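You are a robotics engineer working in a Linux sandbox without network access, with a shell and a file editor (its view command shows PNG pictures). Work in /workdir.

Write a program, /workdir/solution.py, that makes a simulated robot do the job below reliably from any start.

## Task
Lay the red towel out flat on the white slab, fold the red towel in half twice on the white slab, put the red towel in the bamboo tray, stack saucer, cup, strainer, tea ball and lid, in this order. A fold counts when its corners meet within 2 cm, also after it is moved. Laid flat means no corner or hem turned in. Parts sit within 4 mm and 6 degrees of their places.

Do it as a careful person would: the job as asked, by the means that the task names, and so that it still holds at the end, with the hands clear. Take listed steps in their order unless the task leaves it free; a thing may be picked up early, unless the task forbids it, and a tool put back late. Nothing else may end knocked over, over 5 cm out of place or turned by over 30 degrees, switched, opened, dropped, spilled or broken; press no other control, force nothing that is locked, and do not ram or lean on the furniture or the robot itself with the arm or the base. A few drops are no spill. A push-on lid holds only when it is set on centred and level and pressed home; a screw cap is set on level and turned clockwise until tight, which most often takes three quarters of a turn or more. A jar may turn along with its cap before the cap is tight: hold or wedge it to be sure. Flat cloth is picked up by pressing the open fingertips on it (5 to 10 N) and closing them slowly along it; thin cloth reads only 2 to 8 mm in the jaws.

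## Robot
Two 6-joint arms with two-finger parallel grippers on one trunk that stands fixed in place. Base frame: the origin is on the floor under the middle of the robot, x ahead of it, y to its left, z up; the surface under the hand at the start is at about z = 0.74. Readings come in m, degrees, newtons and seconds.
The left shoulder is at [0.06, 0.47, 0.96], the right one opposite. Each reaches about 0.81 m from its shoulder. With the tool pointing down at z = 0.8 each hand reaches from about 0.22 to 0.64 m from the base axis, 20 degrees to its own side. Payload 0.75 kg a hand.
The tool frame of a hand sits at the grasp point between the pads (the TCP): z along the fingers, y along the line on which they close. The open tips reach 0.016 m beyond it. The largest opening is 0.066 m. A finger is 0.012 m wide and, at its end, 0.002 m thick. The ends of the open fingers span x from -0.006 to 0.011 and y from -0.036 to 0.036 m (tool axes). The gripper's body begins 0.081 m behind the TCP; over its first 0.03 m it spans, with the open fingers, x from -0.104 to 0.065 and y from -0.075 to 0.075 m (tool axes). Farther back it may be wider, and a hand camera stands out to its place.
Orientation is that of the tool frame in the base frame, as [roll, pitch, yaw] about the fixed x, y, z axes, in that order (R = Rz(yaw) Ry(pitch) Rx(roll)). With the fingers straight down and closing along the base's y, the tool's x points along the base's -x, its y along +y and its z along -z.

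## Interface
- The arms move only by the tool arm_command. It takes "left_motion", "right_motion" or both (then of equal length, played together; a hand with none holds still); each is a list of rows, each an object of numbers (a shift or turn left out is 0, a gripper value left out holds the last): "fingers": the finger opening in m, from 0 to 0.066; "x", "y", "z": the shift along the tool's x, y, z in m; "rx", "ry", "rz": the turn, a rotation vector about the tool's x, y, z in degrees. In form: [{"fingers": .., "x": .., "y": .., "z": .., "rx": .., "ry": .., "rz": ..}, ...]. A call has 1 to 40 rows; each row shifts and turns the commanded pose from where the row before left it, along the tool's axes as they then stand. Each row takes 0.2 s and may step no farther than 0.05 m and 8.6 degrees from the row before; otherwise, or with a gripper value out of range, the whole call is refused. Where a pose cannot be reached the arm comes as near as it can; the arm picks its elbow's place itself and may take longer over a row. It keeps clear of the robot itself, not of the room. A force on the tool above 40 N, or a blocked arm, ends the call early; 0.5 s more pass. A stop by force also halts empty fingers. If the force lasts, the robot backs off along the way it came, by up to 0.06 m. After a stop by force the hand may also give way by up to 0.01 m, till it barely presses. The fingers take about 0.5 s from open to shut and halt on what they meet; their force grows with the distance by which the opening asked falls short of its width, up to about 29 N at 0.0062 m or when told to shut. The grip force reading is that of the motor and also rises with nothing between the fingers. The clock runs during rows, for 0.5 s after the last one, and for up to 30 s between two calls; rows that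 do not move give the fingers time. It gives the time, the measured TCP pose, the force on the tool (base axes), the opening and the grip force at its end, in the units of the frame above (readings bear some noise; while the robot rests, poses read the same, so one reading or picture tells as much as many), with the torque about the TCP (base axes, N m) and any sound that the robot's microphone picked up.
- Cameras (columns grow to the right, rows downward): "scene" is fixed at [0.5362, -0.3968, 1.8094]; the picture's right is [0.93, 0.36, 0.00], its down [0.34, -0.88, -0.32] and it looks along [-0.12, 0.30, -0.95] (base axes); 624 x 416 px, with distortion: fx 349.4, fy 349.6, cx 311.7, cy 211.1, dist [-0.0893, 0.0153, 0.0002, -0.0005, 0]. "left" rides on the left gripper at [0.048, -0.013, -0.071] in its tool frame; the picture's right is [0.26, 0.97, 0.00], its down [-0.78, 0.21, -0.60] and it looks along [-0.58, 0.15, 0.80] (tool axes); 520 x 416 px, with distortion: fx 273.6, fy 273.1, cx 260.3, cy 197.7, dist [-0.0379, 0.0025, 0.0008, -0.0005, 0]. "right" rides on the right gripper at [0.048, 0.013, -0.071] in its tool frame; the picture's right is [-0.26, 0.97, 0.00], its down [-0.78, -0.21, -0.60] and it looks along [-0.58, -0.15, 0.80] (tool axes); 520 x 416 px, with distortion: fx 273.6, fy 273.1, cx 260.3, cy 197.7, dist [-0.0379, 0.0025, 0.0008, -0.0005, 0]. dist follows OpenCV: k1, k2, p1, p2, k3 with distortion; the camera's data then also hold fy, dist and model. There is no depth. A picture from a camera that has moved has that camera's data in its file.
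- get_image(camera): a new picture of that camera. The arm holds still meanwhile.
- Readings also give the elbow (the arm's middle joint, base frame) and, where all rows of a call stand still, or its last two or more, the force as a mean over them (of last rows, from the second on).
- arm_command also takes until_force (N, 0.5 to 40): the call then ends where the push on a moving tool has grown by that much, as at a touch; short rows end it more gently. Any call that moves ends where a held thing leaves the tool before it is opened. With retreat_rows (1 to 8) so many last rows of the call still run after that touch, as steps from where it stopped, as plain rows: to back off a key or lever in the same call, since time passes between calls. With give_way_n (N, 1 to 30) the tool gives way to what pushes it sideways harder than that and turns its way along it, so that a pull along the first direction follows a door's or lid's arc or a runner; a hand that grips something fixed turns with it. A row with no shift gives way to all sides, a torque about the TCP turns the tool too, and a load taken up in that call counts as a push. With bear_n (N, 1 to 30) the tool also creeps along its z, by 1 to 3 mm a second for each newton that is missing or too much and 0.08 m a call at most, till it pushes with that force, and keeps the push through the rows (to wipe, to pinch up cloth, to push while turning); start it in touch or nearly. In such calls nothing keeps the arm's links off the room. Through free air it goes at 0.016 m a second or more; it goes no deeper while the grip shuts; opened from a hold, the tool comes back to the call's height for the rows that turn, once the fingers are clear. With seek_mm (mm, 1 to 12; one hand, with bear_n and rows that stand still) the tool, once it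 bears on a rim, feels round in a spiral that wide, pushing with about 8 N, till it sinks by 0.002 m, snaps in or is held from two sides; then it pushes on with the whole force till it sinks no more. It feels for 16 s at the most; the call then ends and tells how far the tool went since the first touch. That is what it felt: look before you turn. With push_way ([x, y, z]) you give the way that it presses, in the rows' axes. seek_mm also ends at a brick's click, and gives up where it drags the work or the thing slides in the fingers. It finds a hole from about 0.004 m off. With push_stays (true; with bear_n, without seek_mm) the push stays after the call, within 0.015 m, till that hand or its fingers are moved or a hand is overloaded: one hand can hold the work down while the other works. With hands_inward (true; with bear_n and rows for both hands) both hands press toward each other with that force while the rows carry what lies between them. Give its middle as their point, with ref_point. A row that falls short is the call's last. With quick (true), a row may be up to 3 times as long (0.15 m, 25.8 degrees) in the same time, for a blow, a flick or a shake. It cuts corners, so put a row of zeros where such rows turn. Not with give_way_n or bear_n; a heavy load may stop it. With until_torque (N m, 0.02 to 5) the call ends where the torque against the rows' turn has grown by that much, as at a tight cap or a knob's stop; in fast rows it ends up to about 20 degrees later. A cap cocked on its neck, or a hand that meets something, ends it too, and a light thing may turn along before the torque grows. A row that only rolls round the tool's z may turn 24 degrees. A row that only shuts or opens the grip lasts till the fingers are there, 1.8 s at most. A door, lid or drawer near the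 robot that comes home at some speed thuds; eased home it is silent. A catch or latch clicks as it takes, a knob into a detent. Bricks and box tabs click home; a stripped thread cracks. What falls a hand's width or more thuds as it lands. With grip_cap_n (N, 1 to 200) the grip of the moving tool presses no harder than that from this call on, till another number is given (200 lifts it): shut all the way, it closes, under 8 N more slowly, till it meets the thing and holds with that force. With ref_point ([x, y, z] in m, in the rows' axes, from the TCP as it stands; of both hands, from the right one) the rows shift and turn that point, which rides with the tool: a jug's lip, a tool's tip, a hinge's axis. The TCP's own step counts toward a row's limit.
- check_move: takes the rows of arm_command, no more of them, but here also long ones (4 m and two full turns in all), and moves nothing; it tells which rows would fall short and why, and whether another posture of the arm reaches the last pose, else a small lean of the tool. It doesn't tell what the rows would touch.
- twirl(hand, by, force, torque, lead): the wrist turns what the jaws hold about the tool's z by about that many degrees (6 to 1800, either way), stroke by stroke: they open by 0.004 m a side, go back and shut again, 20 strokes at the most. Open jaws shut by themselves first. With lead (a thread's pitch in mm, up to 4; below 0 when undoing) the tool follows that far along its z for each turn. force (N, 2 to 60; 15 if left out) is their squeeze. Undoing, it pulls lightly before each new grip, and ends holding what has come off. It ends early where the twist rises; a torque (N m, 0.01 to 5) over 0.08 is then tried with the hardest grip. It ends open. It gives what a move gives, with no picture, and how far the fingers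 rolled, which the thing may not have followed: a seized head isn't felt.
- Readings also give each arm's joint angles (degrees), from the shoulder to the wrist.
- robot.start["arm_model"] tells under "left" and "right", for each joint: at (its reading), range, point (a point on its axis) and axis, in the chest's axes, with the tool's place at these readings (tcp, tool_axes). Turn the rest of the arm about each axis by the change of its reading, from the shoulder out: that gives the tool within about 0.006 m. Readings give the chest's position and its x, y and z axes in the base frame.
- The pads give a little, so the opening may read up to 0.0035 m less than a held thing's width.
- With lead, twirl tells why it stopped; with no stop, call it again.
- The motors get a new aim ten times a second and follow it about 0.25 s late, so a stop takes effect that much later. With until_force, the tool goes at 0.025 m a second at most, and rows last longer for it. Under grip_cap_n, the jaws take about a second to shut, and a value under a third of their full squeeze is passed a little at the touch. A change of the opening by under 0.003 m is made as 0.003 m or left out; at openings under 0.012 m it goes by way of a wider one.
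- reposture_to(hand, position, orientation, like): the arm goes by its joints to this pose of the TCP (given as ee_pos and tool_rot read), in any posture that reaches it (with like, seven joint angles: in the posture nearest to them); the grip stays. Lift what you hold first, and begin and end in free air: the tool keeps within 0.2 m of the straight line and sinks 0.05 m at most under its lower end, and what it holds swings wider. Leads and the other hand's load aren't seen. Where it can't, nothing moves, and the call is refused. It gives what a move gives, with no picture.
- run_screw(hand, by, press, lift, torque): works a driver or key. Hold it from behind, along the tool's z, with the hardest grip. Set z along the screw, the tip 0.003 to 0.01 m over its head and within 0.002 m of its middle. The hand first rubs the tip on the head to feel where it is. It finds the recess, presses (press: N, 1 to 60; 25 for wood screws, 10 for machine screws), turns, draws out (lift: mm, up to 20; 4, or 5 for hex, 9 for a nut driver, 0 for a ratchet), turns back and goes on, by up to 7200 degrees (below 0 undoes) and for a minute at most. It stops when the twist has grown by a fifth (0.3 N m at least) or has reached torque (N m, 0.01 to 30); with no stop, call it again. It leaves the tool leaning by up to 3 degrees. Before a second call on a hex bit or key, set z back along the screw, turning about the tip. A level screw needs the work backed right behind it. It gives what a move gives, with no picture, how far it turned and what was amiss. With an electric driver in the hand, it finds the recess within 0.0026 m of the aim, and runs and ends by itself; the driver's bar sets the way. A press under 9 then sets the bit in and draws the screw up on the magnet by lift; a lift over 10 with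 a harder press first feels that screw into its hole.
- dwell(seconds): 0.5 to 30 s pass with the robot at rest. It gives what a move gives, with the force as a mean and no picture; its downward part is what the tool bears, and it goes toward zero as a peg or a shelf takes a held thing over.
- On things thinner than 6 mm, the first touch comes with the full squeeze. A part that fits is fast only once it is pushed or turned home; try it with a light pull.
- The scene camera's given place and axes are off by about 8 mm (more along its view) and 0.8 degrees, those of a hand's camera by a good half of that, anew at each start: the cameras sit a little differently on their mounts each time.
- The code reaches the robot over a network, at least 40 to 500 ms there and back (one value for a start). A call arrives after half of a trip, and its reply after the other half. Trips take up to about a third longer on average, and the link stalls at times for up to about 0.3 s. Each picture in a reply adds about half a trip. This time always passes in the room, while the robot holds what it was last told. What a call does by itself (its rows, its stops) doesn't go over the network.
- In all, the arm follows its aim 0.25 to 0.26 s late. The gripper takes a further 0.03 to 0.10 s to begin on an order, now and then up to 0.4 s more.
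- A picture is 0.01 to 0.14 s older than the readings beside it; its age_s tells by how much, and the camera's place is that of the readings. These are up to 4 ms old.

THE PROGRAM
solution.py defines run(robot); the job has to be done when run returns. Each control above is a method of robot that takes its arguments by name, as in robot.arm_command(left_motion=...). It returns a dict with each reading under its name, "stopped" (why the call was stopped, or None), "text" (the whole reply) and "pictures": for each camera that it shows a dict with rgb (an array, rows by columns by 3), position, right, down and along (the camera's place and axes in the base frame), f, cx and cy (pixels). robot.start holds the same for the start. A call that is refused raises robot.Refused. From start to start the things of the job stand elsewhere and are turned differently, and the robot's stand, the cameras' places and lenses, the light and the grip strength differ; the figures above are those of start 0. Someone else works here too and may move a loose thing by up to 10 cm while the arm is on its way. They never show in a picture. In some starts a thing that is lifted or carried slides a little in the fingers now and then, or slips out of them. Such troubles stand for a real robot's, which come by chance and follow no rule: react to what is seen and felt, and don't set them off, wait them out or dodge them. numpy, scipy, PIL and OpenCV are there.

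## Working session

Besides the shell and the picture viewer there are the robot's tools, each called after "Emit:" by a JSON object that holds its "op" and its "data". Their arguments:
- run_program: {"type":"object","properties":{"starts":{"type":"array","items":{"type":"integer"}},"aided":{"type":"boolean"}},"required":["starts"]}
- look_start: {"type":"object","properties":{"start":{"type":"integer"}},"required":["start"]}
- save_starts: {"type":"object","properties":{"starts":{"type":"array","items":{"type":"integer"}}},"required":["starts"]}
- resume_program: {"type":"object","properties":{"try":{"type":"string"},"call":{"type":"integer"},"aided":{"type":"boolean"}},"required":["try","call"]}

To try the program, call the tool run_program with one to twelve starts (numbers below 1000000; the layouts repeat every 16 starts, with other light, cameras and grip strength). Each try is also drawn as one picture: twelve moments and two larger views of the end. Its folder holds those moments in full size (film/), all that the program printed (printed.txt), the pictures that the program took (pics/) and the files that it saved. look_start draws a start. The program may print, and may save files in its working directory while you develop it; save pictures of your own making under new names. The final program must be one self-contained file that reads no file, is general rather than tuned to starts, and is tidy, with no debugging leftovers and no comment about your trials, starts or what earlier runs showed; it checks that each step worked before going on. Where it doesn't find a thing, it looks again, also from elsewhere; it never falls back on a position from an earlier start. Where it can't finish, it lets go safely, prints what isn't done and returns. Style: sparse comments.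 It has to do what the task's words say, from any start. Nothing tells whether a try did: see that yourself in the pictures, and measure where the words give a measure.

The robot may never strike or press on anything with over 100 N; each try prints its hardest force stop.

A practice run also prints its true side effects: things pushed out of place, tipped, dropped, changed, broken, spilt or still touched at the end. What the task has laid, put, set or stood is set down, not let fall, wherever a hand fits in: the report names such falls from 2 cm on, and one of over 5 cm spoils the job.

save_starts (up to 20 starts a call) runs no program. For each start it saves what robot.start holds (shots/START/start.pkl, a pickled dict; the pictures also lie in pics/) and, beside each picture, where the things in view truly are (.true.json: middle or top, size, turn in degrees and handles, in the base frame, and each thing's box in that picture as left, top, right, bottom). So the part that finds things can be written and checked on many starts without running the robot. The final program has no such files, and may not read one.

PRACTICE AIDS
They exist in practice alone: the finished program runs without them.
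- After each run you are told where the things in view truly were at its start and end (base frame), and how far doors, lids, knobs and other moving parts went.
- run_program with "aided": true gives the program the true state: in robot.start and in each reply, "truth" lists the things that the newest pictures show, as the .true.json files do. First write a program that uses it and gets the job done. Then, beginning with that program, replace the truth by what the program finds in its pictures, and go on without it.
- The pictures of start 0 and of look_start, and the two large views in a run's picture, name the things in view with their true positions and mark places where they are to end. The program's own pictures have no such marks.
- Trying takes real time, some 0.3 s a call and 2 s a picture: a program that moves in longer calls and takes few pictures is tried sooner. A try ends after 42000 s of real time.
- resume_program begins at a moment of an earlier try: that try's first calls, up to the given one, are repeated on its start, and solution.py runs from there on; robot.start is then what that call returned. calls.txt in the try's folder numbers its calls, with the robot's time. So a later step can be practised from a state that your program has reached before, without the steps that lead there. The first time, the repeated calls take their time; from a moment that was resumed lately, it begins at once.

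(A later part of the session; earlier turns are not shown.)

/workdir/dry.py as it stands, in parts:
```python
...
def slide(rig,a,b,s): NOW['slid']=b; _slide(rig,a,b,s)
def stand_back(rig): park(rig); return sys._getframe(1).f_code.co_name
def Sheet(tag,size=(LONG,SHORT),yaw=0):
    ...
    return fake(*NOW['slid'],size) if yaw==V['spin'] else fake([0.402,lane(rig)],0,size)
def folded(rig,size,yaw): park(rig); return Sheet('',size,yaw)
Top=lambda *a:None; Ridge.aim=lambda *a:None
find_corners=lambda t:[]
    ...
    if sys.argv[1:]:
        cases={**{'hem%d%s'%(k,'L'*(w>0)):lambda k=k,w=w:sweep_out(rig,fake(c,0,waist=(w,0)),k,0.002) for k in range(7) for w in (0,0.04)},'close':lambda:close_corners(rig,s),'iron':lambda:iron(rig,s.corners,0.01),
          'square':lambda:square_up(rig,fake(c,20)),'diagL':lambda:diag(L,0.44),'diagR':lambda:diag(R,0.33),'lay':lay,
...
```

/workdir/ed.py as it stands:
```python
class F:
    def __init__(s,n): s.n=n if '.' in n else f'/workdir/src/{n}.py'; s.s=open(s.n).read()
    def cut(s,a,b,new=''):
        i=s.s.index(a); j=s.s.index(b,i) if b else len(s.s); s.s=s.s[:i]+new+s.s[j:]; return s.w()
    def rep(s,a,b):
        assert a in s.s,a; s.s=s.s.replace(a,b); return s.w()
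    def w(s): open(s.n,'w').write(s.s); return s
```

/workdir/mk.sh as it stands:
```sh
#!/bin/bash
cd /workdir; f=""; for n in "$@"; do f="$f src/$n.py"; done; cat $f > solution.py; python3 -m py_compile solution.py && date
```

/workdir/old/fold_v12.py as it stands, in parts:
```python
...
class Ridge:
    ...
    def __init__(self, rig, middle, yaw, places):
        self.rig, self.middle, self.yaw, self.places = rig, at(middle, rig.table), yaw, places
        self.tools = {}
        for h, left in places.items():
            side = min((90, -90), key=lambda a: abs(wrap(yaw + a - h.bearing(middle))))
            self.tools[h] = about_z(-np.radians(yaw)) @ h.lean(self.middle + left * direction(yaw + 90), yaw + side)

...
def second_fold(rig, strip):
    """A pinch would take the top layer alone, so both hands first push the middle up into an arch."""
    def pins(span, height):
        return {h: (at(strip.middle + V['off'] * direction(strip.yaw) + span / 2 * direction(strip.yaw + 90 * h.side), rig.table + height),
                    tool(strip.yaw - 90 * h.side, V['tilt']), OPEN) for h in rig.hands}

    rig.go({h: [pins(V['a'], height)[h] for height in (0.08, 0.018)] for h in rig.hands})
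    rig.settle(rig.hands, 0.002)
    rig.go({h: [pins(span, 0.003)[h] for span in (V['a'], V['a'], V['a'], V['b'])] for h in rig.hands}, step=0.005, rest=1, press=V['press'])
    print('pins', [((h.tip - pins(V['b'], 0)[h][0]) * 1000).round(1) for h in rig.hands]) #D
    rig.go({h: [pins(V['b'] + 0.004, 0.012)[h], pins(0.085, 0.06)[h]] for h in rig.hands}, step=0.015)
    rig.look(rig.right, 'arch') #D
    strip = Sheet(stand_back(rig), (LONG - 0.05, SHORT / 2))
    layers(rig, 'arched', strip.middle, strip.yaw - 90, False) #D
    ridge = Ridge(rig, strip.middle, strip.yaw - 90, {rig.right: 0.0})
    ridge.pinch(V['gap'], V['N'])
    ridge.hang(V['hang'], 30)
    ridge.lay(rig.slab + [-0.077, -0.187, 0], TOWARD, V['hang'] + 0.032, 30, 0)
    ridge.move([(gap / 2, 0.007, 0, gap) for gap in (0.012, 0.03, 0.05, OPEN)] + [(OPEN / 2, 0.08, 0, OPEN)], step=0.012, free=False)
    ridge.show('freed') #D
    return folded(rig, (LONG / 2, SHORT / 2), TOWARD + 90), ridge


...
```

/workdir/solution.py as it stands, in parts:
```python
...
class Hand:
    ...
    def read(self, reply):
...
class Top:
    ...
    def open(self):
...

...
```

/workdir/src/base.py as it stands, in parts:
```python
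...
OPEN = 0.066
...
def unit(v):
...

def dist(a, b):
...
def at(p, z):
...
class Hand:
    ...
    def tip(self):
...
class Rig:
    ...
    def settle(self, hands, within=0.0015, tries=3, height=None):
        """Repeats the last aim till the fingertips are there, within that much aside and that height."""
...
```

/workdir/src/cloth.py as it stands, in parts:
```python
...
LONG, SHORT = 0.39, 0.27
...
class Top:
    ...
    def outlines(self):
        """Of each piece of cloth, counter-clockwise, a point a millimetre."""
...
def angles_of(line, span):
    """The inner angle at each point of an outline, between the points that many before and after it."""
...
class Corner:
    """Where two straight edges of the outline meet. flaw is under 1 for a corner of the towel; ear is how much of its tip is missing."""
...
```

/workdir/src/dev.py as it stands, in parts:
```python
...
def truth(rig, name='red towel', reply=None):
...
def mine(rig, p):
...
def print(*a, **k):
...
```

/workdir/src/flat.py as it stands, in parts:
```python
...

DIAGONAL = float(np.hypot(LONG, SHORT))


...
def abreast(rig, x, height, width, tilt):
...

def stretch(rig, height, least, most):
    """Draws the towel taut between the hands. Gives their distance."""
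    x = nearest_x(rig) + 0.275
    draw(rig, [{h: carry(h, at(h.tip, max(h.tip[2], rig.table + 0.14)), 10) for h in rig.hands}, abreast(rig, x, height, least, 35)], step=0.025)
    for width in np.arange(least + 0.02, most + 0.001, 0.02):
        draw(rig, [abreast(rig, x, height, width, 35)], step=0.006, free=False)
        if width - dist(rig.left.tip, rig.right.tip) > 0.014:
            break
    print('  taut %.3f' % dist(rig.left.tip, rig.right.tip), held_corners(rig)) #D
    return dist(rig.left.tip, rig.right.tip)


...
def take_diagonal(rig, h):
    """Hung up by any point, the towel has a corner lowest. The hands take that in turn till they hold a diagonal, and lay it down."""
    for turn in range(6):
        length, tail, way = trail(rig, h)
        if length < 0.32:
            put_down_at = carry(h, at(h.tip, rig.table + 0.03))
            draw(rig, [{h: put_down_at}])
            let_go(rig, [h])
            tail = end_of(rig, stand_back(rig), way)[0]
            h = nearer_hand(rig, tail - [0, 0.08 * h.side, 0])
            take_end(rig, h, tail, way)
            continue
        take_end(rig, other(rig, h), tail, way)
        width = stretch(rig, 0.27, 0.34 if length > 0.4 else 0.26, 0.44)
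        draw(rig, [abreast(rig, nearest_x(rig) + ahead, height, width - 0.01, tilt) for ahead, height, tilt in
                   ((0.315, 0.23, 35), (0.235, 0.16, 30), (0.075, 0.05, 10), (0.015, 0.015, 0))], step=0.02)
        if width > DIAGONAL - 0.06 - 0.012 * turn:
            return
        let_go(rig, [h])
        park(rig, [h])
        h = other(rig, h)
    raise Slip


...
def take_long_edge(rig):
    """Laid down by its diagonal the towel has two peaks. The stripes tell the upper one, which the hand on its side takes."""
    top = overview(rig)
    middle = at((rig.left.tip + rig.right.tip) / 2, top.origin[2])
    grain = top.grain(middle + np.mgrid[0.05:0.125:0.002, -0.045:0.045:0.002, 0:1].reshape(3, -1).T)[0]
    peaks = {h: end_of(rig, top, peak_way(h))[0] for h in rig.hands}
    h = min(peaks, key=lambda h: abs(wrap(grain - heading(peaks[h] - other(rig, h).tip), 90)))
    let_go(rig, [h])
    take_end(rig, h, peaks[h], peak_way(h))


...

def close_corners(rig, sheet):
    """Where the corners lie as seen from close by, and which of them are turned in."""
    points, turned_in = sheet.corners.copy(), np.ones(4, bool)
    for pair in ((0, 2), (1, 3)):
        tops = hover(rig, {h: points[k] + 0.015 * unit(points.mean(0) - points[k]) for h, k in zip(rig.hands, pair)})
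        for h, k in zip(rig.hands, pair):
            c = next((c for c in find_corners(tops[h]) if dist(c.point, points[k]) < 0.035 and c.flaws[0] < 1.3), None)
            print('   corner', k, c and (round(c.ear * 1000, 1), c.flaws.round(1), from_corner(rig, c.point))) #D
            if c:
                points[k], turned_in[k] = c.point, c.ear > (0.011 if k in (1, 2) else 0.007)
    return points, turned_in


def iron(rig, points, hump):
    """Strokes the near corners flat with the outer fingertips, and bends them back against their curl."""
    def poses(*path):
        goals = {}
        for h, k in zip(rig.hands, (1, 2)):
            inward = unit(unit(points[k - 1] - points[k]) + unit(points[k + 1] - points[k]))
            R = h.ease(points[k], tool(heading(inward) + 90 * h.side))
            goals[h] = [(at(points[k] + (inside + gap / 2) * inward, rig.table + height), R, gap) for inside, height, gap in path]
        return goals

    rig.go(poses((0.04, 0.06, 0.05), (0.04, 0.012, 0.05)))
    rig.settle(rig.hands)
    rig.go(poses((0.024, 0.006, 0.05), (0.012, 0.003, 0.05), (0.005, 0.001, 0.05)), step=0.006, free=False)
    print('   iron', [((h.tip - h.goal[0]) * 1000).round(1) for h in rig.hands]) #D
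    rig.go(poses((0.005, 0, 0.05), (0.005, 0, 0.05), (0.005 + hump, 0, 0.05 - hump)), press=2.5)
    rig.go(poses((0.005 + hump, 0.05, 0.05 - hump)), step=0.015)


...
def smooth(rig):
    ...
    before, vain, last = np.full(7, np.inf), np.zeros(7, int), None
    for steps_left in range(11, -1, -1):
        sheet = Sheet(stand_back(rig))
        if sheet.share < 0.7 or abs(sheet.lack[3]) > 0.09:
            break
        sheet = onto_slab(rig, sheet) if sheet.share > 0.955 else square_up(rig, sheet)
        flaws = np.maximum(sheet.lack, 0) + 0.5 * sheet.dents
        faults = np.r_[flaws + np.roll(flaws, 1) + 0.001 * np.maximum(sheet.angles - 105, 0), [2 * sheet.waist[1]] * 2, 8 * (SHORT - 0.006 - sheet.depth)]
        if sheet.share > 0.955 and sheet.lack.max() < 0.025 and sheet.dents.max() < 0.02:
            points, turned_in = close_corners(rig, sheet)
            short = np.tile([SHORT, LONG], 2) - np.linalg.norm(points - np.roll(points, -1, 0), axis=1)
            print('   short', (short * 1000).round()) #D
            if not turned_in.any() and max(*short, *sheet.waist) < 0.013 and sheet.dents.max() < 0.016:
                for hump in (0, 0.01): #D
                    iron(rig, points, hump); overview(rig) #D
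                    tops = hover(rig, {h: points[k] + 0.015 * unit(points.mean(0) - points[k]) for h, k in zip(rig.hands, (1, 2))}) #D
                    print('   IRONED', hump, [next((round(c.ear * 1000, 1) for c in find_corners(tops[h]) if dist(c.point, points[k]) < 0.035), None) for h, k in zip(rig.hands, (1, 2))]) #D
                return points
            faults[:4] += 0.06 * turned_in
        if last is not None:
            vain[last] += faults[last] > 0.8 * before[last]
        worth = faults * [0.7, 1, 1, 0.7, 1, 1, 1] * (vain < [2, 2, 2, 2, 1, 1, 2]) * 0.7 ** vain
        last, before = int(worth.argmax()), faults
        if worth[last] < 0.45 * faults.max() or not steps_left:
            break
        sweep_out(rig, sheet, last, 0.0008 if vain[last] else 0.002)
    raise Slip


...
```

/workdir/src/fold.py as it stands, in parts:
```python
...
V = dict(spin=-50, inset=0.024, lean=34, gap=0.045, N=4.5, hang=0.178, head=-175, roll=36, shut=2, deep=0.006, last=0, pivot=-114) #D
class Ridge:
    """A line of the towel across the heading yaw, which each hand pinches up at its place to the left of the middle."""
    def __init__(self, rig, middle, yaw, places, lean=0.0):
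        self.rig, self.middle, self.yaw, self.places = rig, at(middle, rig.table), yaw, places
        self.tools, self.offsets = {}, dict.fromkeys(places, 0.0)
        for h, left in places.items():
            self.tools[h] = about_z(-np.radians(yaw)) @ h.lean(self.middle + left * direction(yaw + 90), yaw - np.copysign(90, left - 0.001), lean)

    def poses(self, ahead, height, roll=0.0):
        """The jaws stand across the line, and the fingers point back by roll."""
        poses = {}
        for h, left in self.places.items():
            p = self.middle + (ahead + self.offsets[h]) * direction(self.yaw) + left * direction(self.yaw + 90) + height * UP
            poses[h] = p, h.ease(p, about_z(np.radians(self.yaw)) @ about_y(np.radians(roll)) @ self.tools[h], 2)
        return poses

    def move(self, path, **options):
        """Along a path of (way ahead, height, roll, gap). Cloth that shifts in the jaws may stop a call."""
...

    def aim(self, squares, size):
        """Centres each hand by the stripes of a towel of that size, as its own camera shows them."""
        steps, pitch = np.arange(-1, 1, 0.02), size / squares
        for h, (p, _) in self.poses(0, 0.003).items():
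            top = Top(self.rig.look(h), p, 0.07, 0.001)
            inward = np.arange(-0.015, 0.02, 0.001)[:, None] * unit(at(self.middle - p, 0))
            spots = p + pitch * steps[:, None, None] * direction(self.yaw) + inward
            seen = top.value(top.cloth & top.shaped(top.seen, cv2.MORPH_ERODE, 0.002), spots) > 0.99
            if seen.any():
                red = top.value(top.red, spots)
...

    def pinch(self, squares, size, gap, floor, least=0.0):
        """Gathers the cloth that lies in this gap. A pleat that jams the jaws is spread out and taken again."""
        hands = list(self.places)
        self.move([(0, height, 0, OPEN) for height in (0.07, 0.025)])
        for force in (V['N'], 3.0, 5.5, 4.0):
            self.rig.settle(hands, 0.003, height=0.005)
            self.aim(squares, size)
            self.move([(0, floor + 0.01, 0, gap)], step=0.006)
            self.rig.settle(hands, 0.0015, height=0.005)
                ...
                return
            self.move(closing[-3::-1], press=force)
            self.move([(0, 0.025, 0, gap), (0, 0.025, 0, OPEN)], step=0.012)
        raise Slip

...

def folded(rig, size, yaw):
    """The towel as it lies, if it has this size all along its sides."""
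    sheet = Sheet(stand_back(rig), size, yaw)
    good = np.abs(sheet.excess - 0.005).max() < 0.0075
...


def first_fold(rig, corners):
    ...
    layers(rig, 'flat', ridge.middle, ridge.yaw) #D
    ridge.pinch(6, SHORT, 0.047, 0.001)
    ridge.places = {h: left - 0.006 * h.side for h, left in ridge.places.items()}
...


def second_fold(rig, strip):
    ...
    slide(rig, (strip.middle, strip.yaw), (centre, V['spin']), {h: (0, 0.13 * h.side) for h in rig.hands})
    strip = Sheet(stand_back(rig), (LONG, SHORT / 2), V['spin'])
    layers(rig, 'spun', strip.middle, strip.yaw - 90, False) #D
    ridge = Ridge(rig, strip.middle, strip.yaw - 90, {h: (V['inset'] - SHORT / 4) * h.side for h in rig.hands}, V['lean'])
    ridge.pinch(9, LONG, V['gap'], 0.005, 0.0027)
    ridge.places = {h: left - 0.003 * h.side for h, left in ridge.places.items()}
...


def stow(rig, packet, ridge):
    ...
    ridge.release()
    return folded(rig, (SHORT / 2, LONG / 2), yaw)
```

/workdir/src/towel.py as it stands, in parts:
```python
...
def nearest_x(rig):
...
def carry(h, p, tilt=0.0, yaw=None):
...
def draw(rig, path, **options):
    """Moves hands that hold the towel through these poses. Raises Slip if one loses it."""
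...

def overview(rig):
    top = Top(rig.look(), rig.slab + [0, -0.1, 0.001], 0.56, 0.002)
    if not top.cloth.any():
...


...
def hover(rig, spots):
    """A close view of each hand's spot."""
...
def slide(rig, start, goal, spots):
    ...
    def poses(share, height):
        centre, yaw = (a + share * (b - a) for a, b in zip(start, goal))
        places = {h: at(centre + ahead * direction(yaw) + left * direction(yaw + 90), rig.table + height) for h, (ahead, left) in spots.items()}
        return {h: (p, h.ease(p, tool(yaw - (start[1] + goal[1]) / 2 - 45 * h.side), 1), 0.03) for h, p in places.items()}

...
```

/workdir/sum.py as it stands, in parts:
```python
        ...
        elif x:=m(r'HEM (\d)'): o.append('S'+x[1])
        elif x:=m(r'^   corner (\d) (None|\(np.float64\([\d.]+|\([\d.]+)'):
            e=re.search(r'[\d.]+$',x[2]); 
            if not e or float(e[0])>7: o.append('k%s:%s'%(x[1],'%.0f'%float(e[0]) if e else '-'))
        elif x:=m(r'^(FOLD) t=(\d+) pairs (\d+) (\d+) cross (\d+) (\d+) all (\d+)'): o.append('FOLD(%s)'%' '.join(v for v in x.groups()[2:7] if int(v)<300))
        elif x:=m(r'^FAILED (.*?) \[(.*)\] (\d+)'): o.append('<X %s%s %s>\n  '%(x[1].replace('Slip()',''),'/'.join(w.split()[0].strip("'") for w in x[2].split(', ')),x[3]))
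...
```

```bash
cd /workdir && cp src/fold.py old/fold_v14.py && cp src/flat.py old/flat_157.py && python3 - <<'E'
from ed import F
f=F('fold')
f.cut("    def aim(self, squares, size):","    def pinch(self")
f.rep("def pinch(self, squares, size, gap, floor, least=0.0):","def pinch(self, gap, floor, least=0.0):")
f.rep("self.tools, self.offsets = {}, dict.fromkeys(places, 0.0)","self.tools = {}")
f.rep("(ahead + self.offsets[h]) * direction","ahead * direction")
f.rep("        self.move([(0, height, 0, OPEN) for height in (0.07, 0.025)])","        self.move([(0, height, 0, gap) for height in (0.07, 0.025)])")
f.rep("""            self.rig.settle(hands, 0.003, height=0.005)
            self.aim(squares, size)
""","")
f.rep("self.move([(0, 0.025, 0, gap), (0, 0.025, 0, OPEN)], step=0.012)","self.move([(0, 0.025, 0, gap)], step=0.012)")
f.rep("ridge.pinch(6, SHORT, 0.047, 0.001)","ridge.pinch(0.047, 0.001)")
f.rep("ridge.pinch(9, LONG, V['gap']","ridge.pinch(V['gap']")
f.rep("sheet = Sheet(stand_back(rig), size, yaw)","sheet = Sheet(stand_back(rig, floor + 0.005), size, yaw)").rep("def folded(rig, size, yaw):","def folded(rig, size, yaw, floor=0.0):")
f.rep("strip = Sheet(stand_back(rig), (LONG","strip = Sheet(stand_back(rig, 0.004), (LONG")
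f.rep("return folded(rig, (SHORT / 2, LONG / 2), yaw)","return folded(rig, (SHORT / 2, LONG / 2), yaw, 0.006)")
t=F('towel')
t.rep("def overview(rig):","def overview(rig, height=0.001):").rep("[0, -0.1, 0.001], 0.56","[0, -0.1, height], 0.56")
t.rep("def stand_back(rig):","def stand_back(rig, height=0.001):").rep("    top = overview(rig)\n    dark","    top = overview(rig, height)\n    dark")
g=F('flat')
g.cut("def close_corners(","def iron(",'''def inward_at(points, k):
    return unit(unit(points[k - 1] - points[k]) + unit(points[k - 3] - points[k]))


def close_corners(rig, guesses):
    """Where the corners lie as seen from close by, and their angles: a curled or tucked one is blunt."""
    points, angles = guesses.copy(), np.full(4, 180.0)
    for pair in ((0, 3), (1, 2)):
        tops = hover(rig, {h: guesses[k] + 0.015 * inward_at(guesses, k) for h, k in zip(rig.hands, pair)})
        for h, k in zip(rig.hands, pair):
            for line in sorted(tops[h].outlines(), key=len)[-1:]:
                end = int(np.argmin(line @ inward_at(guesses, k) + (np.linalg.norm(line - guesses[k], axis=1) > 0.045)))
                meeting = Corner(tops[h], line, end).point
                points[k] = meeting if dist(meeting, line[end]) < 0.02 else line[end]
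                angles[k] = ndimage.minimum_filter1d(angles_of(line, 24), 11, mode='wrap')[end]
    t = truth(rig, reply=rig.seen); c = t and mine(rig, t['own_corners']) #D
    print('   angles', angles.round().tolist(), t and [((d - p) * 1000).round().astype(int).tolist() for p in points for d in [min(c, key=lambda d: dist(d, p))]]) #D
    return points, angles


''')
g.rep("def iron(rig, points, hump):","def iron(rig, points):")
g.rep("inward = unit(unit(points[k - 1] - points[k]) + unit(points[k + 1] - points[k]))","inward = inward_at(points, k)")
g.rep("(0.005 + hump, 0, 0.05 - hump)","(0.015, 0, 0.04)").rep("(0.005 + hump, 0.05, 0.05 - hump)","(0.015, 0.05, 0.04)")
g.cut("        if sheet.share > 0.955 and sheet.lack.max()","        if last is not None:",'''        if sheet.share > 0.955 and sheet.lack.max() < 0.025 and sheet.dents.max() < 0.022 and max(sheet.waist) < 0.013:
            points, angles = close_corners(rig, sheet.corners)
            for _ in range(3):
                if angles[[0, 3]].max() > BLUNT or angles.max() > 138:
                    break
                iron(rig, points)
                points, angles = close_corners(rig, points)
                if angles.max() <= BLUNT:
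                    break
            short = np.tile([SHORT, LONG], 2) - np.linalg.norm(points - np.roll(points, -1, 0), axis=1)
            print('   short', (short * 1000).round()) #D
            if angles.max() <= BLUNT and short.max() < 0.013:
                overview(rig) #D
                return points
            faults[:4] += 0.06 * (angles > BLUNT)
''')
g.rep("(vain < [2, 2, 2, 2, 1, 1, 2])","(vain < [1, 2, 2, 1, 1, 1, 2])")
g.rep("DIAGONAL = float(np.hypot(LONG, SHORT))","DIAGONAL = float(np.hypot(LONG, SHORT))\nBLUNT = 113.0")
g.cut("def stretch(","    for width in np.arange",'''def stretch(rig, height, least, most, by_way_of=()):
    """Draws the towel taut between the hands. Gives their distance."""
    x = nearest_x(rig) + 0.275
    raised = {h: carry(h, at(h.tip, max(h.tip[2], rig.table + 0.14)), 10) for h in rig.hands}
    draw(rig, [raised] + [abreast(rig, x - back, height + rise, least, tilt) for back, rise, tilt in (*by_way_of, (0, 0, 35))], step=0.025)
''')
g.rep("0.34 if length > 0.4 else 0.26, 0.44)","0.34 if length > 0.4 else 0.26, 0.44, ((0.19, -0.06, 20), (0.25, 0.03, 25)))")
d=F('dry.py')
d.rep("def stand_back(rig): park","def stand_back(rig,z=0): park").rep("def folded(rig,size,yaw): park","def folded(rig,size,yaw,z=0): park").rep("Top=lambda *a:None; Ridge.aim=lambda *a:None","Top=lambda *a:types.SimpleNamespace(outlines=lambda:[])")
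d.rep("close_corners(rig,s)","close_corners(rig,s.corners)").rep("iron(rig,s.corners,0.01)","iron(rig,s.corners)")
s=F('sum.py')
s.cut("        elif x:=m(r'^   corner (","        elif x:=m(r'^(FOLD)",'''        elif x:=m(r'^   angles (\\[.*?\\])'): o.append('A('+','.join('%d:%.0f'%(k,a) for k,a in enumerate(eval(x[1])) if a>108)+')')
        elif m(r'^   iron'): o.append('I')
''')
E
python3 dry.py; python3 dry.py 1
```

```text
== 0.448 -0.02 0.24
== 0.448 0.03 0.145
== 0.448 0.08 0.2
== 0.498 -0.07 0.23
== 0.498 0.08 0.24
  fold second_fold/steer draw(self.rig, path, step=0.012, turn=4, fre         apart 10 joint 1.7 stand 53 low 37 tilt 34
== 0.448 -0.02 0.24
== 0.448 0.03 0.145
== 0.448 0.08 0.2
== 0.498 -0.07 0.23
== 0.498 0.08 0.24
```

```bash
cd /workdir && ./mk.sh base cam calib cloth dev towel flat tray fold main e54 && python3 -c "import ast;ast.parse(open('solution.py').read())"
```

```text
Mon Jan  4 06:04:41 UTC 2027
```

Emit:
{"op": "run_program", "data": {"starts": [12,13,14,15,16,17,18,19,20,21,22,23], "aided": true}}

```text
start 12: the program ran to its end; ended at 525 s after 247 calls; force stops 0; side effects: towel tray was pushed out of place; picture: runs/158_start12/film.png
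truly, at the start (base frame, m): red towel middle [0.618, 0.201, 0.761], its own corners [[0.659, 0.314, 0.742], [0.565, 0.208, 0.742], [0.622, 0.094, 0.741], [0.7, 0.2, 0.741]], 23% lying open; white slab top [0.448, 0.08, 0.74], turned -90.0 degrees; towel tray top [0.447, -0.323, 0.746], turned -94.0 degrees; green saucer middle [0.302, 0.358, 0.757], turned 30.0 degrees; green tea cup middle [0.543, 0.446, 0.783], turned 84.0 degrees; tea strainer middle [0.41, 0.458, 0.771], turned 114.0 degrees; pressed tea ball middle [0.546, 0.358, 0.762], turned -81.0 degrees; green cup lid middle [0.697, 0.316, 0.756], turned -29.0 degrees; tea board middle [0.427, 0.386, 0.747], turned -80.0 degrees; bamboo tray middle [0.447, -0.323, 0.751], turned -94.0 degrees
truly, at the end (base frame, m): red towel middle [0.417, 0.033, 0.743], its own corners [[0.478, -0.157, 0.741], [0.56, 0.193, 0.755], [0.296, 0.232, 0.746], [0.275, -0.145, 0.741]], 84% lying open; white slab top [0.448, 0.08, 0.74], turned -90.0 degrees; towel tray top [0.355, -0.519, 0.746], turned 174.0 degrees; green saucer middle [0.302, 0.358, 0.757], turned 30.0 degrees; green tea cup middle [0.543, 0.446, 0.783], turned 84.0 degrees; tea strainer middle [0.41, 0.458, 0.771], turned 114.0 degrees; pressed tea ball middle [0.546, 0.358, 0.762], turned -81.0 degrees; green cup lid middle [0.697, 0.316, 0.756], turned -29.0 degrees; bamboo tray middle [0.355, -0.519, 0.751], turned 174.0 degrees; tea board middle [0.427, 0.386, 0.747], turned -80.0 degrees
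TROUBLE the towel did not come out neatly folded

start 13: the program ran to its end; ended at 603 s after 277 calls; force stops 0; side effects: towel tray was pushed out of place; picture: runs/158_start13/film.png
truly, at the start (base frame, m): red towel middle [0.619, 0.117, 0.763], its own corners [[0.618, 0.231, 0.741], [0.567, 0.093, 0.742], [0.647, 0.005, 0.741], [0.64, 0.204, 0.741]], 22% lying open; white slab top [0.498, 0.03, 0.74], turned -90.0 degrees; towel tray top [0.5, -0.37, 0.746], turned -73.0 degrees; green saucer middle [0.343, 0.299, 0.757], turned 68.0 degrees; green tea cup middle [0.471, 0.422, 0.783], turned -90.0 degrees; tea strainer middle [0.498, 0.327, 0.771], turned -90.0 degrees; pressed tea ball middle [0.585, 0.327, 0.762], turned -91.0 degrees; green cup lid middle [0.692, 0.3, 0.756], turned 114.0 degrees; bamboo tray middle [0.5, -0.37, 0.751], turned -73.0 degrees
truly, at the end (base frame, m): red towel middle [0.399, -0.005, 0.743], its own corners [[0.45, -0.203, 0.744], [0.462, 0.189, 0.749], [0.459, 0.194, 0.75], [0.471, -0.185, 0.75]], 50% lying open; white slab top [0.498, 0.03, 0.74], turned -90.0 degrees; towel tray top [0.398, -0.52, 0.746], turned 176.0 degrees; green saucer middle [0.343, 0.299, 0.757], turned 68.0 degrees; green tea cup middle [0.471, 0.422, 0.783], turned -90.0 degrees; tea strainer middle [0.498, 0.327, 0.771], turned -90.0 degrees; pressed tea ball middle [0.585, 0.327, 0.762], turned -91.0 degrees; green cup lid middle [0.692, 0.3, 0.756], turned 114.0 degrees; bamboo tray middle [0.398, -0.52, 0.751], turned 176.0 degrees; tea board middle [0.473, 0.375, 0.747], turned -90.0 degrees
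TROUBLE the towel did not come out neatly folded

start 14: the program ran to its end; ended at 335 s after 201 calls; force stops 0; side effects: towel tray was pushed out of place; picture: runs/158_start14/film.png
truly, at the start (base frame, m): red towel middle [0.556, 0.089, 0.761], its own corners [[0.548, 0.211, 0.742], [0.506, 0.069, 0.741], [0.584, -0.026, 0.741], [0.62, 0.194, 0.741]], 25% lying open; white slab top [0.448, -0.02, 0.74], turned -90.0 degrees; towel tray top [0.449, -0.399, 0.746], turned -77.0 degrees; green saucer middle [0.31, 0.285, 0.757], turned -88.0 degrees; green tea cup middle [0.424, 0.307, 0.783], turned -13.0 degrees; tea strainer middle [0.705, 0.229, 0.761], turned 41.0 degrees; pressed tea ball middle [0.515, 0.273, 0.762], turned -89.0 degrees; green cup lid middle [0.534, 0.367, 0.766], turned 127.0 degrees; tea board middle [0.401, 0.316, 0.747], turned -88.0 degrees; bamboo tray middle [0.449, -0.399, 0.751], turned -77.0 degrees
truly, at the end (base frame, m): red towel middle [0.454, -0.046, 0.744], its own corners [[0.564, -0.009, 0.743], [0.546, -0.002, 0.741], [0.549, 0.014, 0.742], [0.555, 0.015, 0.741]], 29% lying open; white slab top [0.448, -0.02, 0.74], turned -90.0 degrees; towel tray top [0.365, -0.515, 0.746], turned 176.0 degrees; green saucer middle [0.31, 0.285, 0.757], turned -88.0 degrees; green tea cup middle [0.424, 0.307, 0.783], turned -13.0 degrees; tea strainer middle [0.705, 0.229, 0.761], turned 41.0 degrees; pressed tea ball middle [0.515, 0.273, 0.762], turned -89.0 degrees; green cup lid middle [0.534, 0.367, 0.766], turned 127.0 degrees; bamboo tray middle [0.365, -0.515, 0.751], turned 176.0 degrees; tea board middle [0.401, 0.316, 0.747], turned -88.0 degrees
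TROUBLE the towel did not come out neatly folded

start 15: the program ran to its end; ended at 576 s after 278 calls; force stops 0; side effects: towel tray was pushed out of place; picture: runs/158_start15/film.png
truly, at the start (base frame, m): red towel middle [0.603, 0.144, 0.762], its own corners [[0.613, 0.263, 0.742], [0.553, 0.135, 0.741], [0.634, 0.024, 0.741], [0.643, 0.227, 0.741]], 22% lying open; white slab top [0.498, 0.03, 0.74], turned -90.0 degrees; towel tray top [0.483, -0.364, 0.746], turned -106.0 degrees; green saucer middle [0.391, 0.292, 0.757], turned 84.0 degrees; green tea cup middle [0.355, 0.416, 0.783], turned -65.0 degrees; tea strainer middle [0.501, 0.321, 0.771], turned -92.0 degrees; pressed tea ball middle [0.588, 0.318, 0.762], turned -94.0 degrees; green cup lid middle [0.616, 0.409, 0.766], turned 90.0 degrees; tea board middle [0.478, 0.37, 0.747], turned -92.0 degrees
truly, at the end (base frame, m): red towel middle [0.448, -0.062, 0.746], its own corners [[0.55, -0.039, 0.746], [0.538, -0.002, 0.752], [0.542, 0.004, 0.745], [0.548, -0.004, 0.741]], 28% lying open; white slab top [0.498, 0.03, 0.74], turned -90.0 degrees; towel tray top [0.394, -0.517, 0.746], turned 176.0 degrees; green saucer middle [0.391, 0.292, 0.757], turned 84.0 degrees; green tea cup middle [0.355, 0.416, 0.783], turned -65.0 degrees; tea strainer middle [0.501, 0.321, 0.771], turned -92.0 degrees; pressed tea ball middle [0.588, 0.318, 0.762], turned -94.0 degrees; green cup lid middle [0.616, 0.409, 0.766], turned 90.0 degrees; bamboo tray middle [0.394, -0.517, 0.751], turned 176.0 degrees; tea board middle [0.478, 0.37, 0.747], turned -92.0 degrees
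TROUBLE the towel did not come out neatly folded

start 16: the program ran to its end; ended at 349 s after 183 calls; force stops 0; side effects: towel tray was pushed out of place; picture: runs/158_start16/film.png
truly, at the start (base frame, m): red towel middle [0.526, 0.111, 0.76], its own corners [[0.582, 0.207, 0.742], [0.473, 0.121, 0.741], [0.503, -0.007, 0.741], [0.597, 0.148, 0.744]], 25% lying open; white slab top [0.448, -0.02, 0.74], turned -90.0 degrees; towel tray top [0.464, -0.36, 0.746], turned -104.0 degrees; green saucer middle [0.318, 0.258, 0.757], turned -25.0 degrees; green tea cup middle [0.421, 0.372, 0.783], turned -90.0 degrees; tea strainer middle [0.634, 0.316, 0.761], turned 72.0 degrees; pressed tea ball middle [0.535, 0.277, 0.762], turned -91.0 degrees; green cup lid middle [0.309, 0.372, 0.766], turned 86.0 degrees; tea board middle [0.423, 0.325, 0.747], turned -90.0 degrees; bamboo tray middle [0.464, -0.36, 0.751], turned -104.0 degrees
truly, at the end (base frame, m): red towel middle [0.406, -0.033, 0.743], its own corners [[0.469, 0.162, 0.751], [0.47, -0.228, 0.742], [0.468, -0.227, 0.741], [0.444, 0.16, 0.744]], 50% lying open; white slab top [0.448, -0.02, 0.74], turned -90.0 degrees; towel tray top [0.358, -0.521, 0.746], turned 175.0 degrees; green saucer middle [0.318, 0.258, 0.757], turned -25.0 degrees; green tea cup middle [0.421, 0.372, 0.783], turned -90.0 degrees; tea strainer middle [0.634, 0.316, 0.761], turned 72.0 degrees; pressed tea ball middle [0.535, 0.277, 0.762], turned -91.0 degrees; green cup lid middle [0.309, 0.372, 0.766], turned 86.0 degrees; bamboo tray middle [0.358, -0.521, 0.751], turned 175.0 degrees; tea board middle [0.423, 0.325, 0.747], turned -90.0 degrees
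TROUBLE the towel did not come out neatly folded

start 17: the program ran to its end; ended at 610 s after 353 calls; force stops 0; side effects: none; picture: runs/158_start17/film.png
truly, at the start (base frame, m): red towel middle [0.51, 0.071, 0.762], its own corners [[0.546, 0.179, 0.742], [0.462, 0.063, 0.741], [0.536, -0.044, 0.741], [0.604, 0.169, 0.741]], 24% lying open; white slab top [0.448, -0.02, 0.74], turned -90.0 degrees; towel tray top [0.408, -0.339, 0.746], turned -89.0 degrees; green saucer middle [0.306, 0.364, 0.757], turned -4.0 degrees; green tea cup middle [0.402, 0.37, 0.783], turned -92.0 degrees; tea strainer middle [0.427, 0.254, 0.771], turned -108.0 degrees; pressed tea ball middle [0.512, 0.271, 0.762], turned -94.0 degrees; green cup lid middle [0.548, 0.386, 0.766], turned 112.0 degrees; tea board middle [0.402, 0.323, 0.747], turned -92.0 degrees; bamboo tray middle [0.408, -0.339, 0.751], turned -89.0 degrees
truly, at the end (base frame, m): red towel middle [0.391, -0.325, 0.75], its own corners [[0.307, -0.248, 0.763], [0.308, -0.25, 0.747], [0.305, -0.251, 0.748], [0.301, -0.25, 0.749]], 26% lying open; white slab top [0.448, -0.02, 0.74], turned -90.0 degrees; towel tray top [0.414, -0.342, 0.746], turned -90.0 degrees; green saucer middle [0.306, 0.364, 0.757], turned -4.0 degrees; green tea cup middle [0.402, 0.37, 0.783], turned -92.0 degrees; tea strainer middle [0.427, 0.254, 0.771], turned -108.0 degrees; pressed tea ball middle [0.512, 0.271, 0.762], turned -94.0 degrees; green cup lid middle [0.548, 0.386, 0.766], turned 112.0 degrees; tea board middle [0.402, 0.323, 0.747], turned -92.0 degrees; bamboo tray middle [0.414, -0.342, 0.751], turned -90.0 degrees
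RESULT t=610 pairs 16 4 cross 15 3 all 16 [[-104, 93, 23], [-103, 91, 7], [-106, 90, 8], [-110, 91, 9]]

start 18: the program ran to its end; ended at 478 s after 273 calls; force stops 0; side effects: none; picture: runs/158_start18/film.png
truly, at the start (base frame, m): red towel middle [0.595, 0.174, 0.762], its own corners [[0.614, 0.284, 0.742], [0.545, 0.157, 0.741], [0.584, 0.044, 0.741], [0.68, 0.236, 0.741]], 23% lying open; white slab top [0.448, 0.03, 0.74], turned -90.0 degrees; towel tray top [0.466, -0.365, 0.746], turned -78.0 degrees; green saucer middle [0.314, 0.348, 0.757], turned -168.0 degrees; green tea cup middle [0.676, 0.348, 0.773], turned 108.0 degrees; tea strainer middle [0.435, 0.305, 0.771], turned 163.0 degrees; pressed tea ball middle [0.535, 0.327, 0.762], turned -91.0 degrees; green cup lid middle [0.483, 0.446, 0.766], turned 3.0 degrees; tea board middle [0.423, 0.375, 0.747], turned -90.0 degrees
truly, at the end (base frame, m): red towel middle [0.454, -0.375, 0.75], its own corners [[0.349, -0.331, 0.747], [0.356, -0.33, 0.759], [0.347, -0.333, 0.76], [0.347, -0.334, 0.748]], 26% lying open; white slab top [0.448, 0.03, 0.74], turned -90.0 degrees; towel tray top [0.469, -0.369, 0.746], turned -81.0 degrees; green saucer middle [0.314, 0.348, 0.757], turned -168.0 degrees; green tea cup middle [0.676, 0.348, 0.773], turned 108.0 degrees; tea strainer middle [0.435, 0.305, 0.771], turned 163.0 degrees; pressed tea ball middle [0.535, 0.327, 0.762], turned -91.0 degrees; green cup lid middle [0.483, 0.446, 0.766], turned 3.0 degrees; tea board middle [0.423, 0.375, 0.747], turned -90.0 degrees; bamboo tray middle [0.469, -0.369, 0.751], turned -81.0 degrees
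RESULT t=478 pairs 14 12 cross 4 10 all 15 [[-111, 57, 7], [-103, 57, 19], [-113, 56, 20], [-113, 55, 8]]

start 19: the program ran to its end; ended at 356 s after 174 calls; force stops 0; side effects: towel tray was pushed out of place; picture: runs/158_start19/film.png
truly, at the start (base frame, m): red towel middle [0.507, 0.098, 0.762], its own corners [[0.529, 0.206, 0.741], [0.463, 0.086, 0.741], [0.537, -0.018, 0.741], [0.594, 0.16, 0.741]], 22% lying open; white slab top [0.448, -0.02, 0.74], turned -90.0 degrees; towel tray top [0.44, -0.411, 0.746], turned -95.0 degrees; green saucer middle [0.344, 0.3, 0.757], turned -163.0 degrees; green tea cup middle [0.472, 0.353, 0.783], turned -87.0 degrees; tea strainer middle [0.499, 0.272, 0.771], turned 15.0 degrees; pressed tea ball middle [0.591, 0.264, 0.762], turned -89.0 degrees; green cup lid middle [0.711, 0.282, 0.756], turned -15.0 degrees; tea board middle [0.476, 0.307, 0.747], turned -87.0 degrees
truly, at the end (base frame, m): red towel middle [0.412, -0.038, 0.743], its own corners [[0.503, 0.182, 0.744], [0.565, -0.207, 0.741], [0.345, -0.262, 0.756], [0.251, 0.115, 0.76]], 93% lying open; white slab top [0.448, -0.02, 0.74], turned -90.0 degrees; towel tray top [0.359, -0.52, 0.746], turned 176.0 degrees; green saucer middle [0.344, 0.3, 0.757], turned -163.0 degrees; green tea cup middle [0.472, 0.353, 0.783], turned -87.0 degrees; tea strainer middle [0.499, 0.272, 0.771], turned 15.0 degrees; pressed tea ball middle [0.591, 0.264, 0.762], turned -89.0 degrees; green cup lid middle [0.711, 0.282, 0.756], turned -15.0 degrees; bamboo tray middle [0.359, -0.52, 0.751], turned 176.0 degrees; tea board middle [0.476, 0.307, 0.747], turned -87.0 degrees
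TROUBLE the towel did not come out neatly folded

start 20: the program ran to its end; ended at 530 s after 242 calls; force stops 0; side effects: none; picture: runs/158_start20/film.png
truly, at the start (base frame, m): red towel middle [0.569, 0.129, 0.764], its own corners [[0.626, 0.22, 0.741], [0.519, 0.126, 0.741], [0.514, 0.022, 0.741], [0.688, 0.154, 0.741]], 22% lying open; white slab top [0.448, 0.03, 0.74], turned -90.0 degrees; towel tray top [0.438, -0.257, 0.746], turned -76.0 degrees; green saucer middle [0.302, 0.361, 0.757], turned 94.0 degrees; green tea cup middle [0.408, 0.405, 0.783], turned -88.0 degrees; tea strainer middle [0.439, 0.311, 0.771], turned -88.0 degrees; pressed tea ball middle [0.526, 0.315, 0.762], turned -89.0 degrees; green cup lid middle [0.678, 0.369, 0.756], turned -109.0 degrees; tea board middle [0.412, 0.358, 0.747], turned -88.0 degrees; bamboo tray middle [0.438, -0.257, 0.751], turned -76.0 degrees
truly, at the end (base frame, m): red towel middle [0.423, -0.267, 0.749], its own corners [[0.327, -0.209, 0.747], [0.325, -0.214, 0.757], [0.321, -0.211, 0.749], [0.323, -0.215, 0.747]], 26% lying open; white slab top [0.448, 0.03, 0.74], turned -90.0 degrees; towel tray top [0.441, -0.261, 0.746], turned -77.0 degrees; green saucer middle [0.302, 0.361, 0.757], turned 94.0 degrees; green tea cup middle [0.408, 0.405, 0.783], turned -88.0 degrees; tea strainer middle [0.439, 0.311, 0.771], turned -88.0 degrees; pressed tea ball middle [0.526, 0.315, 0.762], turned -89.0 degrees; green cup lid middle [0.678, 0.369, 0.756], turned -109.0 degrees; tea board middle [0.412, 0.358, 0.747], turned -88.0 degrees; bamboo tray middle [0.441, -0.261, 0.751], turned -77.0 degrees
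RESULT t=530 pairs 11 5 cross 7 9 all 11 [[-96, 77, 7], [-99, 72, 17], [-102, 76, 9], [-101, 72, 7]]

start 21: the program ran to its end; ended at 348 s after 178 calls; force stops 0; side effects: towel tray was pushed out of place; picture: runs/158_start21/film.png
truly, at the start (base frame, m): red towel middle [0.585, 0.047, 0.761], its own corners [[0.565, 0.155, 0.741], [0.541, 0.019, 0.742], [0.63, -0.052, 0.741], [0.652, 0.103, 0.741]], 20% lying open; white slab top [0.498, -0.02, 0.74], turned -90.0 degrees; towel tray top [0.433, -0.326, 0.746], turned -94.0 degrees; green saucer middle [0.365, 0.244, 0.757], turned 48.0 degrees; green tea cup middle [0.52, 0.365, 0.783], turned -104.0 degrees; tea strainer middle [0.504, 0.241, 0.771], turned 36.0 degrees; pressed tea ball middle [0.596, 0.276, 0.762], turned -91.0 degrees; green cup lid middle [0.645, 0.346, 0.763], turned -104.0 degrees; bamboo tray middle [0.433, -0.326, 0.751], turned -94.0 degrees
truly, at the end (base frame, m): red towel middle [0.45, -0.046, 0.741], its own corners [[0.572, 0.161, 0.745], [0.583, -0.213, 0.741], [0.33, -0.252, 0.753], [0.305, 0.136, 0.752]], 99% lying open; white slab top [0.498, -0.02, 0.74], turned -90.0 degrees; towel tray top [0.4, -0.513, 0.746], turned 176.0 degrees; green saucer middle [0.365, 0.244, 0.757], turned 48.0 degrees; green tea cup middle [0.52, 0.365, 0.783], turned -104.0 degrees; tea strainer middle [0.504, 0.241, 0.771], turned 36.0 degrees; pressed tea ball middle [0.596, 0.276, 0.762], turned -91.0 degrees; green cup lid middle [0.645, 0.346, 0.763], turned -104.0 degrees; bamboo tray middle [0.4, -0.513, 0.751], turned 176.0 degrees; tea board middle [0.484, 0.323, 0.747], turned -90.0 degrees
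TROUBLE the towel did not come out neatly folded

start 22: the program ran to its end; ended at 369 s after 190 calls; force stops 0; side effects: towel tray was pushed out of place; picture: runs/158_start22/film.png
truly, at the start (base frame, m): red towel middle [0.565, 0.076, 0.762], its own corners [[0.61, 0.183, 0.741], [0.508, 0.082, 0.742], [0.561, -0.024, 0.741], [0.677, 0.101, 0.749]], 19% lying open; white slab top [0.498, -0.02, 0.74], turned -90.0 degrees; towel tray top [0.459, -0.415, 0.746], turned -82.0 degrees; green saucer middle [0.325, 0.243, 0.757], turned 113.0 degrees; green tea cup middle [0.451, 0.369, 0.783], turned -90.0 degrees; tea strainer middle [0.469, 0.25, 0.771], turned -160.0 degrees; pressed tea ball middle [0.565, 0.274, 0.762], turned -92.0 degrees; green cup lid middle [0.586, 0.392, 0.766], turned -164.0 degrees; tea board middle [0.453, 0.322, 0.747], turned -90.0 degrees
truly, at the end (base frame, m): red towel middle [0.417, -0.006, 0.744], its own corners [[0.522, -0.052, 0.745], [0.518, -0.059, 0.746], [0.511, -0.064, 0.741], [0.516, -0.055, 0.747]], 27% lying open; white slab top [0.498, -0.02, 0.74], turned -90.0 degrees; towel tray top [0.406, -0.511, 0.746], turned 175.0 degrees; green saucer middle [0.325, 0.243, 0.757], turned 113.0 degrees; green tea cup middle [0.451, 0.369, 0.783], turned -90.0 degrees; tea strainer middle [0.469, 0.25, 0.771], turned -160.0 degrees; pressed tea ball middle [0.565, 0.274, 0.762], turned -92.0 degrees; green cup lid middle [0.586, 0.392, 0.766], turned -164.0 degrees; bamboo tray middle [0.406, -0.511, 0.751], turned 175.0 degrees; tea board middle [0.453, 0.322, 0.747], turned -90.0 degrees
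TROUBLE the towel did not come out neatly folded

start 23: the program ran to its end; ended at 575 s after 251 calls; force stops 0; side effects: towel tray was pushed out of place; picture: runs/158_start23/film.png
truly, at the start (base frame, m): red towel middle [0.567, 0.102, 0.761], its own corners [[0.609, 0.216, 0.742], [0.519, 0.111, 0.741], [0.555, -0.01, 0.741], [0.668, 0.121, 0.741]], 25% lying open; white slab top [0.448, 0.03, 0.74], turned -90.0 degrees; towel tray top [0.386, -0.347, 0.746], turned -88.0 degrees; green saucer middle [0.681, 0.283, 0.747], turned -93.0 degrees; green tea cup middle [0.311, 0.442, 0.783], turned 166.0 degrees; tea strainer middle [0.433, 0.316, 0.771], turned 85.0 degrees; pressed tea ball middle [0.51, 0.318, 0.762], turned -92.0 degrees; green cup lid middle [0.565, 0.407, 0.762], turned -6.0 degrees; tea board middle [0.398, 0.368, 0.747], turned -91.0 degrees; bamboo tray middle [0.386, -0.347, 0.751], turned -88.0 degrees
truly, at the end (base frame, m): red towel middle [0.403, 0.003, 0.741], its own corners [[0.52, -0.206, 0.747], [0.546, 0.182, 0.743], [0.281, 0.179, 0.741], [0.248, -0.176, 0.741]], 96% lying open; white slab top [0.448, 0.03, 0.74], turned -90.0 degrees; towel tray top [0.365, -0.514, 0.746], turned 178.0 degrees; green saucer middle [0.681, 0.283, 0.747], turned -93.0 degrees; green tea cup middle [0.311, 0.442, 0.783], turned 166.0 degrees; tea strainer middle [0.433, 0.316, 0.771], turned 85.0 degrees; pressed tea ball middle [0.51, 0.318, 0.762], turned -92.0 degrees; green cup lid middle [0.565, 0.407, 0.762], turned -6.0 degrees; bamboo tray middle [0.365, -0.514, 0.751], turned 178.0 degrees; tea board middle [0.398, 0.368, 0.747], turned -91.0 degrees
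TROUBLE the towel did not come out neatly folded
```

```bash
cd /workdir; python3 sum.py 158 | grep -v TROUBLE | cut -c1-420
```

```text
== 12 H45 taut419(2:23,0:34) taut312(2:22,3:24) 82 S6 91 S1 93 S1 94 S2 94 S1 95 S1 95 S2 94 S4 96 <X flatten/smooth 318>
   H45 taut420(2:30,0:17) taut337(2:29,3:23) 75 S6 <!! hands 10 mm apart 453.0> <!! hands 12 mm apart 458.1> <!! hands 11 mm apart 461.5> 74 S6 <!! hands 8 mm apart 470.5> <!! hands 10 mm apart 475.8> <!! hands 8 mm apart 479.1> 78 S6 <!! hands 8 mm apart 488.1> <!! hands 11 mm apart 493.3> <!! hands 8 mm apart 496.6> 84 S6 <!! hands 8 mm apart 505.5> <!! hands 10 mm apart 510.8> 84 <X flatten/smooth 522>
== 13 H26 H36 taut354(2:40,3:20) H33 taut386(2:40,0:11) <SLIP [(0> <X flatten/take_diagonal/trail/draw 278>
   H40 taut366(2:62,3:29) H44 taut430(1:20,3:38) taut315(2:23,3:36) 81 S6 86 S2 99 A(2:109) I A(2:110) 98 <FLAT 0.98 0.751 546.6> <CHECK True [[1, 1, 0, -2], [6, 8, 8, 6]]> FOLD(28 6) <X first_fold/folded 596>
== 14 H41 taut431(0:7,2:42) taut311(3:23,2:39) 98 A(1:122) I A(1:125) I A(1:122) I A() 98 <FLAT 0.98 0.752 234.7> <CHECK True [[3, 5, 4, 3], [6, 6, 6, 6]]> FOLD(4 9) <!! hands 10 mm apart 318.9> <CHECK False [[16, 15, 11, 7], [6, 11, 16, 20]]> FOLD(19 6 26 16 27) <X second_fold/folded 332>
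== 15 H38 taut366(1:71,0:37) H41 taut362(2:15,0:38) H33 taut362(2:15,0:8) H45 taut428(2:30,0:9) taut341(2:30,3:26) 85 S6 93 S1 96 A() I A() 97 <FLAT 0.97 0.753 470.4> <CHECK True [[4, 4, 5, 3], [4, 6, 6, 6]]> FOLD(2 7) <!! hands 10 mm apart 558.1> <CHECK False [[7, 10, 4, -3], [-1, 12, 21, 16]]> FOLD(39 11 35 10 44) <X second_fold/folded 572>
== 16 H45 taut432(0:27,2:21) taut301(3:4,2:20) 73 S6 <!! hands 12 mm apart 180.6> 75 S2 80 S6 81 S1 84 S6 <!! hands 9 mm apart 248.7> <!! hands 11 mm apart 253.7> <!! hands 10 mm apart 256.6> 90 S1 96 A(1:125) I A() 97 <FLAT 0.97 0.753 308.6> <CHECK True [[3, 5, 5, 1], [8, 10, 7, 8]]> FOLD(26 2) <X first_fold/folded 342>
== 17 H40 taut430(0:28,2:34) taut343(0:28,1:4) 72 S6 <!! hands 11 mm apart 184.9> 69 S6 <!! hands 10 mm apart 200.9> <!! hands 12 mm apart 205.6> 72 <X flatten/smooth 216>
   H41 taut429(3:6,1:18) taut325(3:6,2:32) 87 S6 91 S2 98 A(1:110,3:109) I A(3:109) S2 99 A(3:117) S3 99 A() I A() 100 <FLAT 1.0 0.75 469.7> <CHECK True [[1, 3, 3, 3], [6, 4, 2, 4]]> FOLD(3 2) <CHECK True [[10, 9, 9, 5], [4, 6, 8, 8]]> FOLD(12 10 7 8 18) <CHECK True [[9, 9, 5, 1], [4, 6, 5, 4]]> FOLD(17 5 15 2 17) <RESULT t=610 pairs 16 4 cross 15 3 all 16 [[-104, 93, 23], [-103, 91, 7], [-106, 90, 8], [>
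== 18 H45 taut425(2:3,0:24) taut300(2:3,3:17) 76 S6 <!! hands 7 mm apart 169.1> <!! hands 9 mm apart 174.0> <!! hands 12 mm apart 175.9> <!! hands 7 mm apart 177.1> 83 S2 92 S2 96 A(1:111) I A(1:111) S1 98 S1 98 A() I A() 98 <FLAT 0.98 0.755 323.7> <CHECK True [[3, 3, 5, 6], [10, 9, 8, 10]]> FOLD(2 7) <CHECK True [[8, 7, 6, 2], [5, 7, 6, 6]]> FOLD(13 13 5 12 15) <CHECK True [[5, 3, 5, 5], [1, 3, 4, 5]]> FOLD(14 12 4 
== 19 H22 H45 taut436(0:18,2:30) taut337(3:2,2:30) 75 S6 <!! hands 11 mm apart 221.1> 86 S2 91 S2 91 S2 92 S3 93 S2 93 <X flatten/smooth 353>
== 20 H45 taut427(2:10,0:24) miss taut285(2:10,3:33) 85 S6 <!! hands 6 mm apart 238.6> <!! hands 8 mm apart 244.5> <!! hands 11 mm apart 246.7> <!! hands 7 mm apart 248.4> 94 S1 96 A() I A() 97 <FLAT 0.97 0.751 329.9> <CHECK True [[3, 3, 2, 3], [2, 4, 4, 8]]> FOLD(13 8) <CHECK True [[1, 1, 1, 1], [6, 6, 5, 9]]> FOLD(17 6 13 9 17) <CHECK True [[6, 4, 4, 3], [7, 5, 5, 4]]> FOLD(11 5 8 9 11) <RESULT t=530 pairs 11 5 cro
== 21 H40 taut436(0:19,2:7) taut338(3:19,2:7) 84 S6 92 S1 99 A(1:128,3:136) S3 99 A(1:126,3:135) S1 100 A(1:125,3:135) S1 99 A(1:119,3:136) <X flatten/smooth 341>
== 22 H38 taut419(0:18,2:56) taut320(0:18,1:25) 95 S2 98 A() I A() 99 <FLAT 0.99 0.752 262.5> <CHECK True [[1, -1, -1, -1], [2, 2, 4, 6]]> FOLD(5 4) <!! hands -0 mm apart 359.6> <X Trouble('the hands would meet')second_fold/steer/draw/go/send/send 359>
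== 23 H45 taut425(2:10,0:4) miss taut303(2:10,3:21) 82 S6 89 S2 95 S1 97 A() I A() S1 97 A() I A() S1 98 S2 97 A() I A() S2 97 S2 96 S2 96 <X flatten/smooth 571>
```

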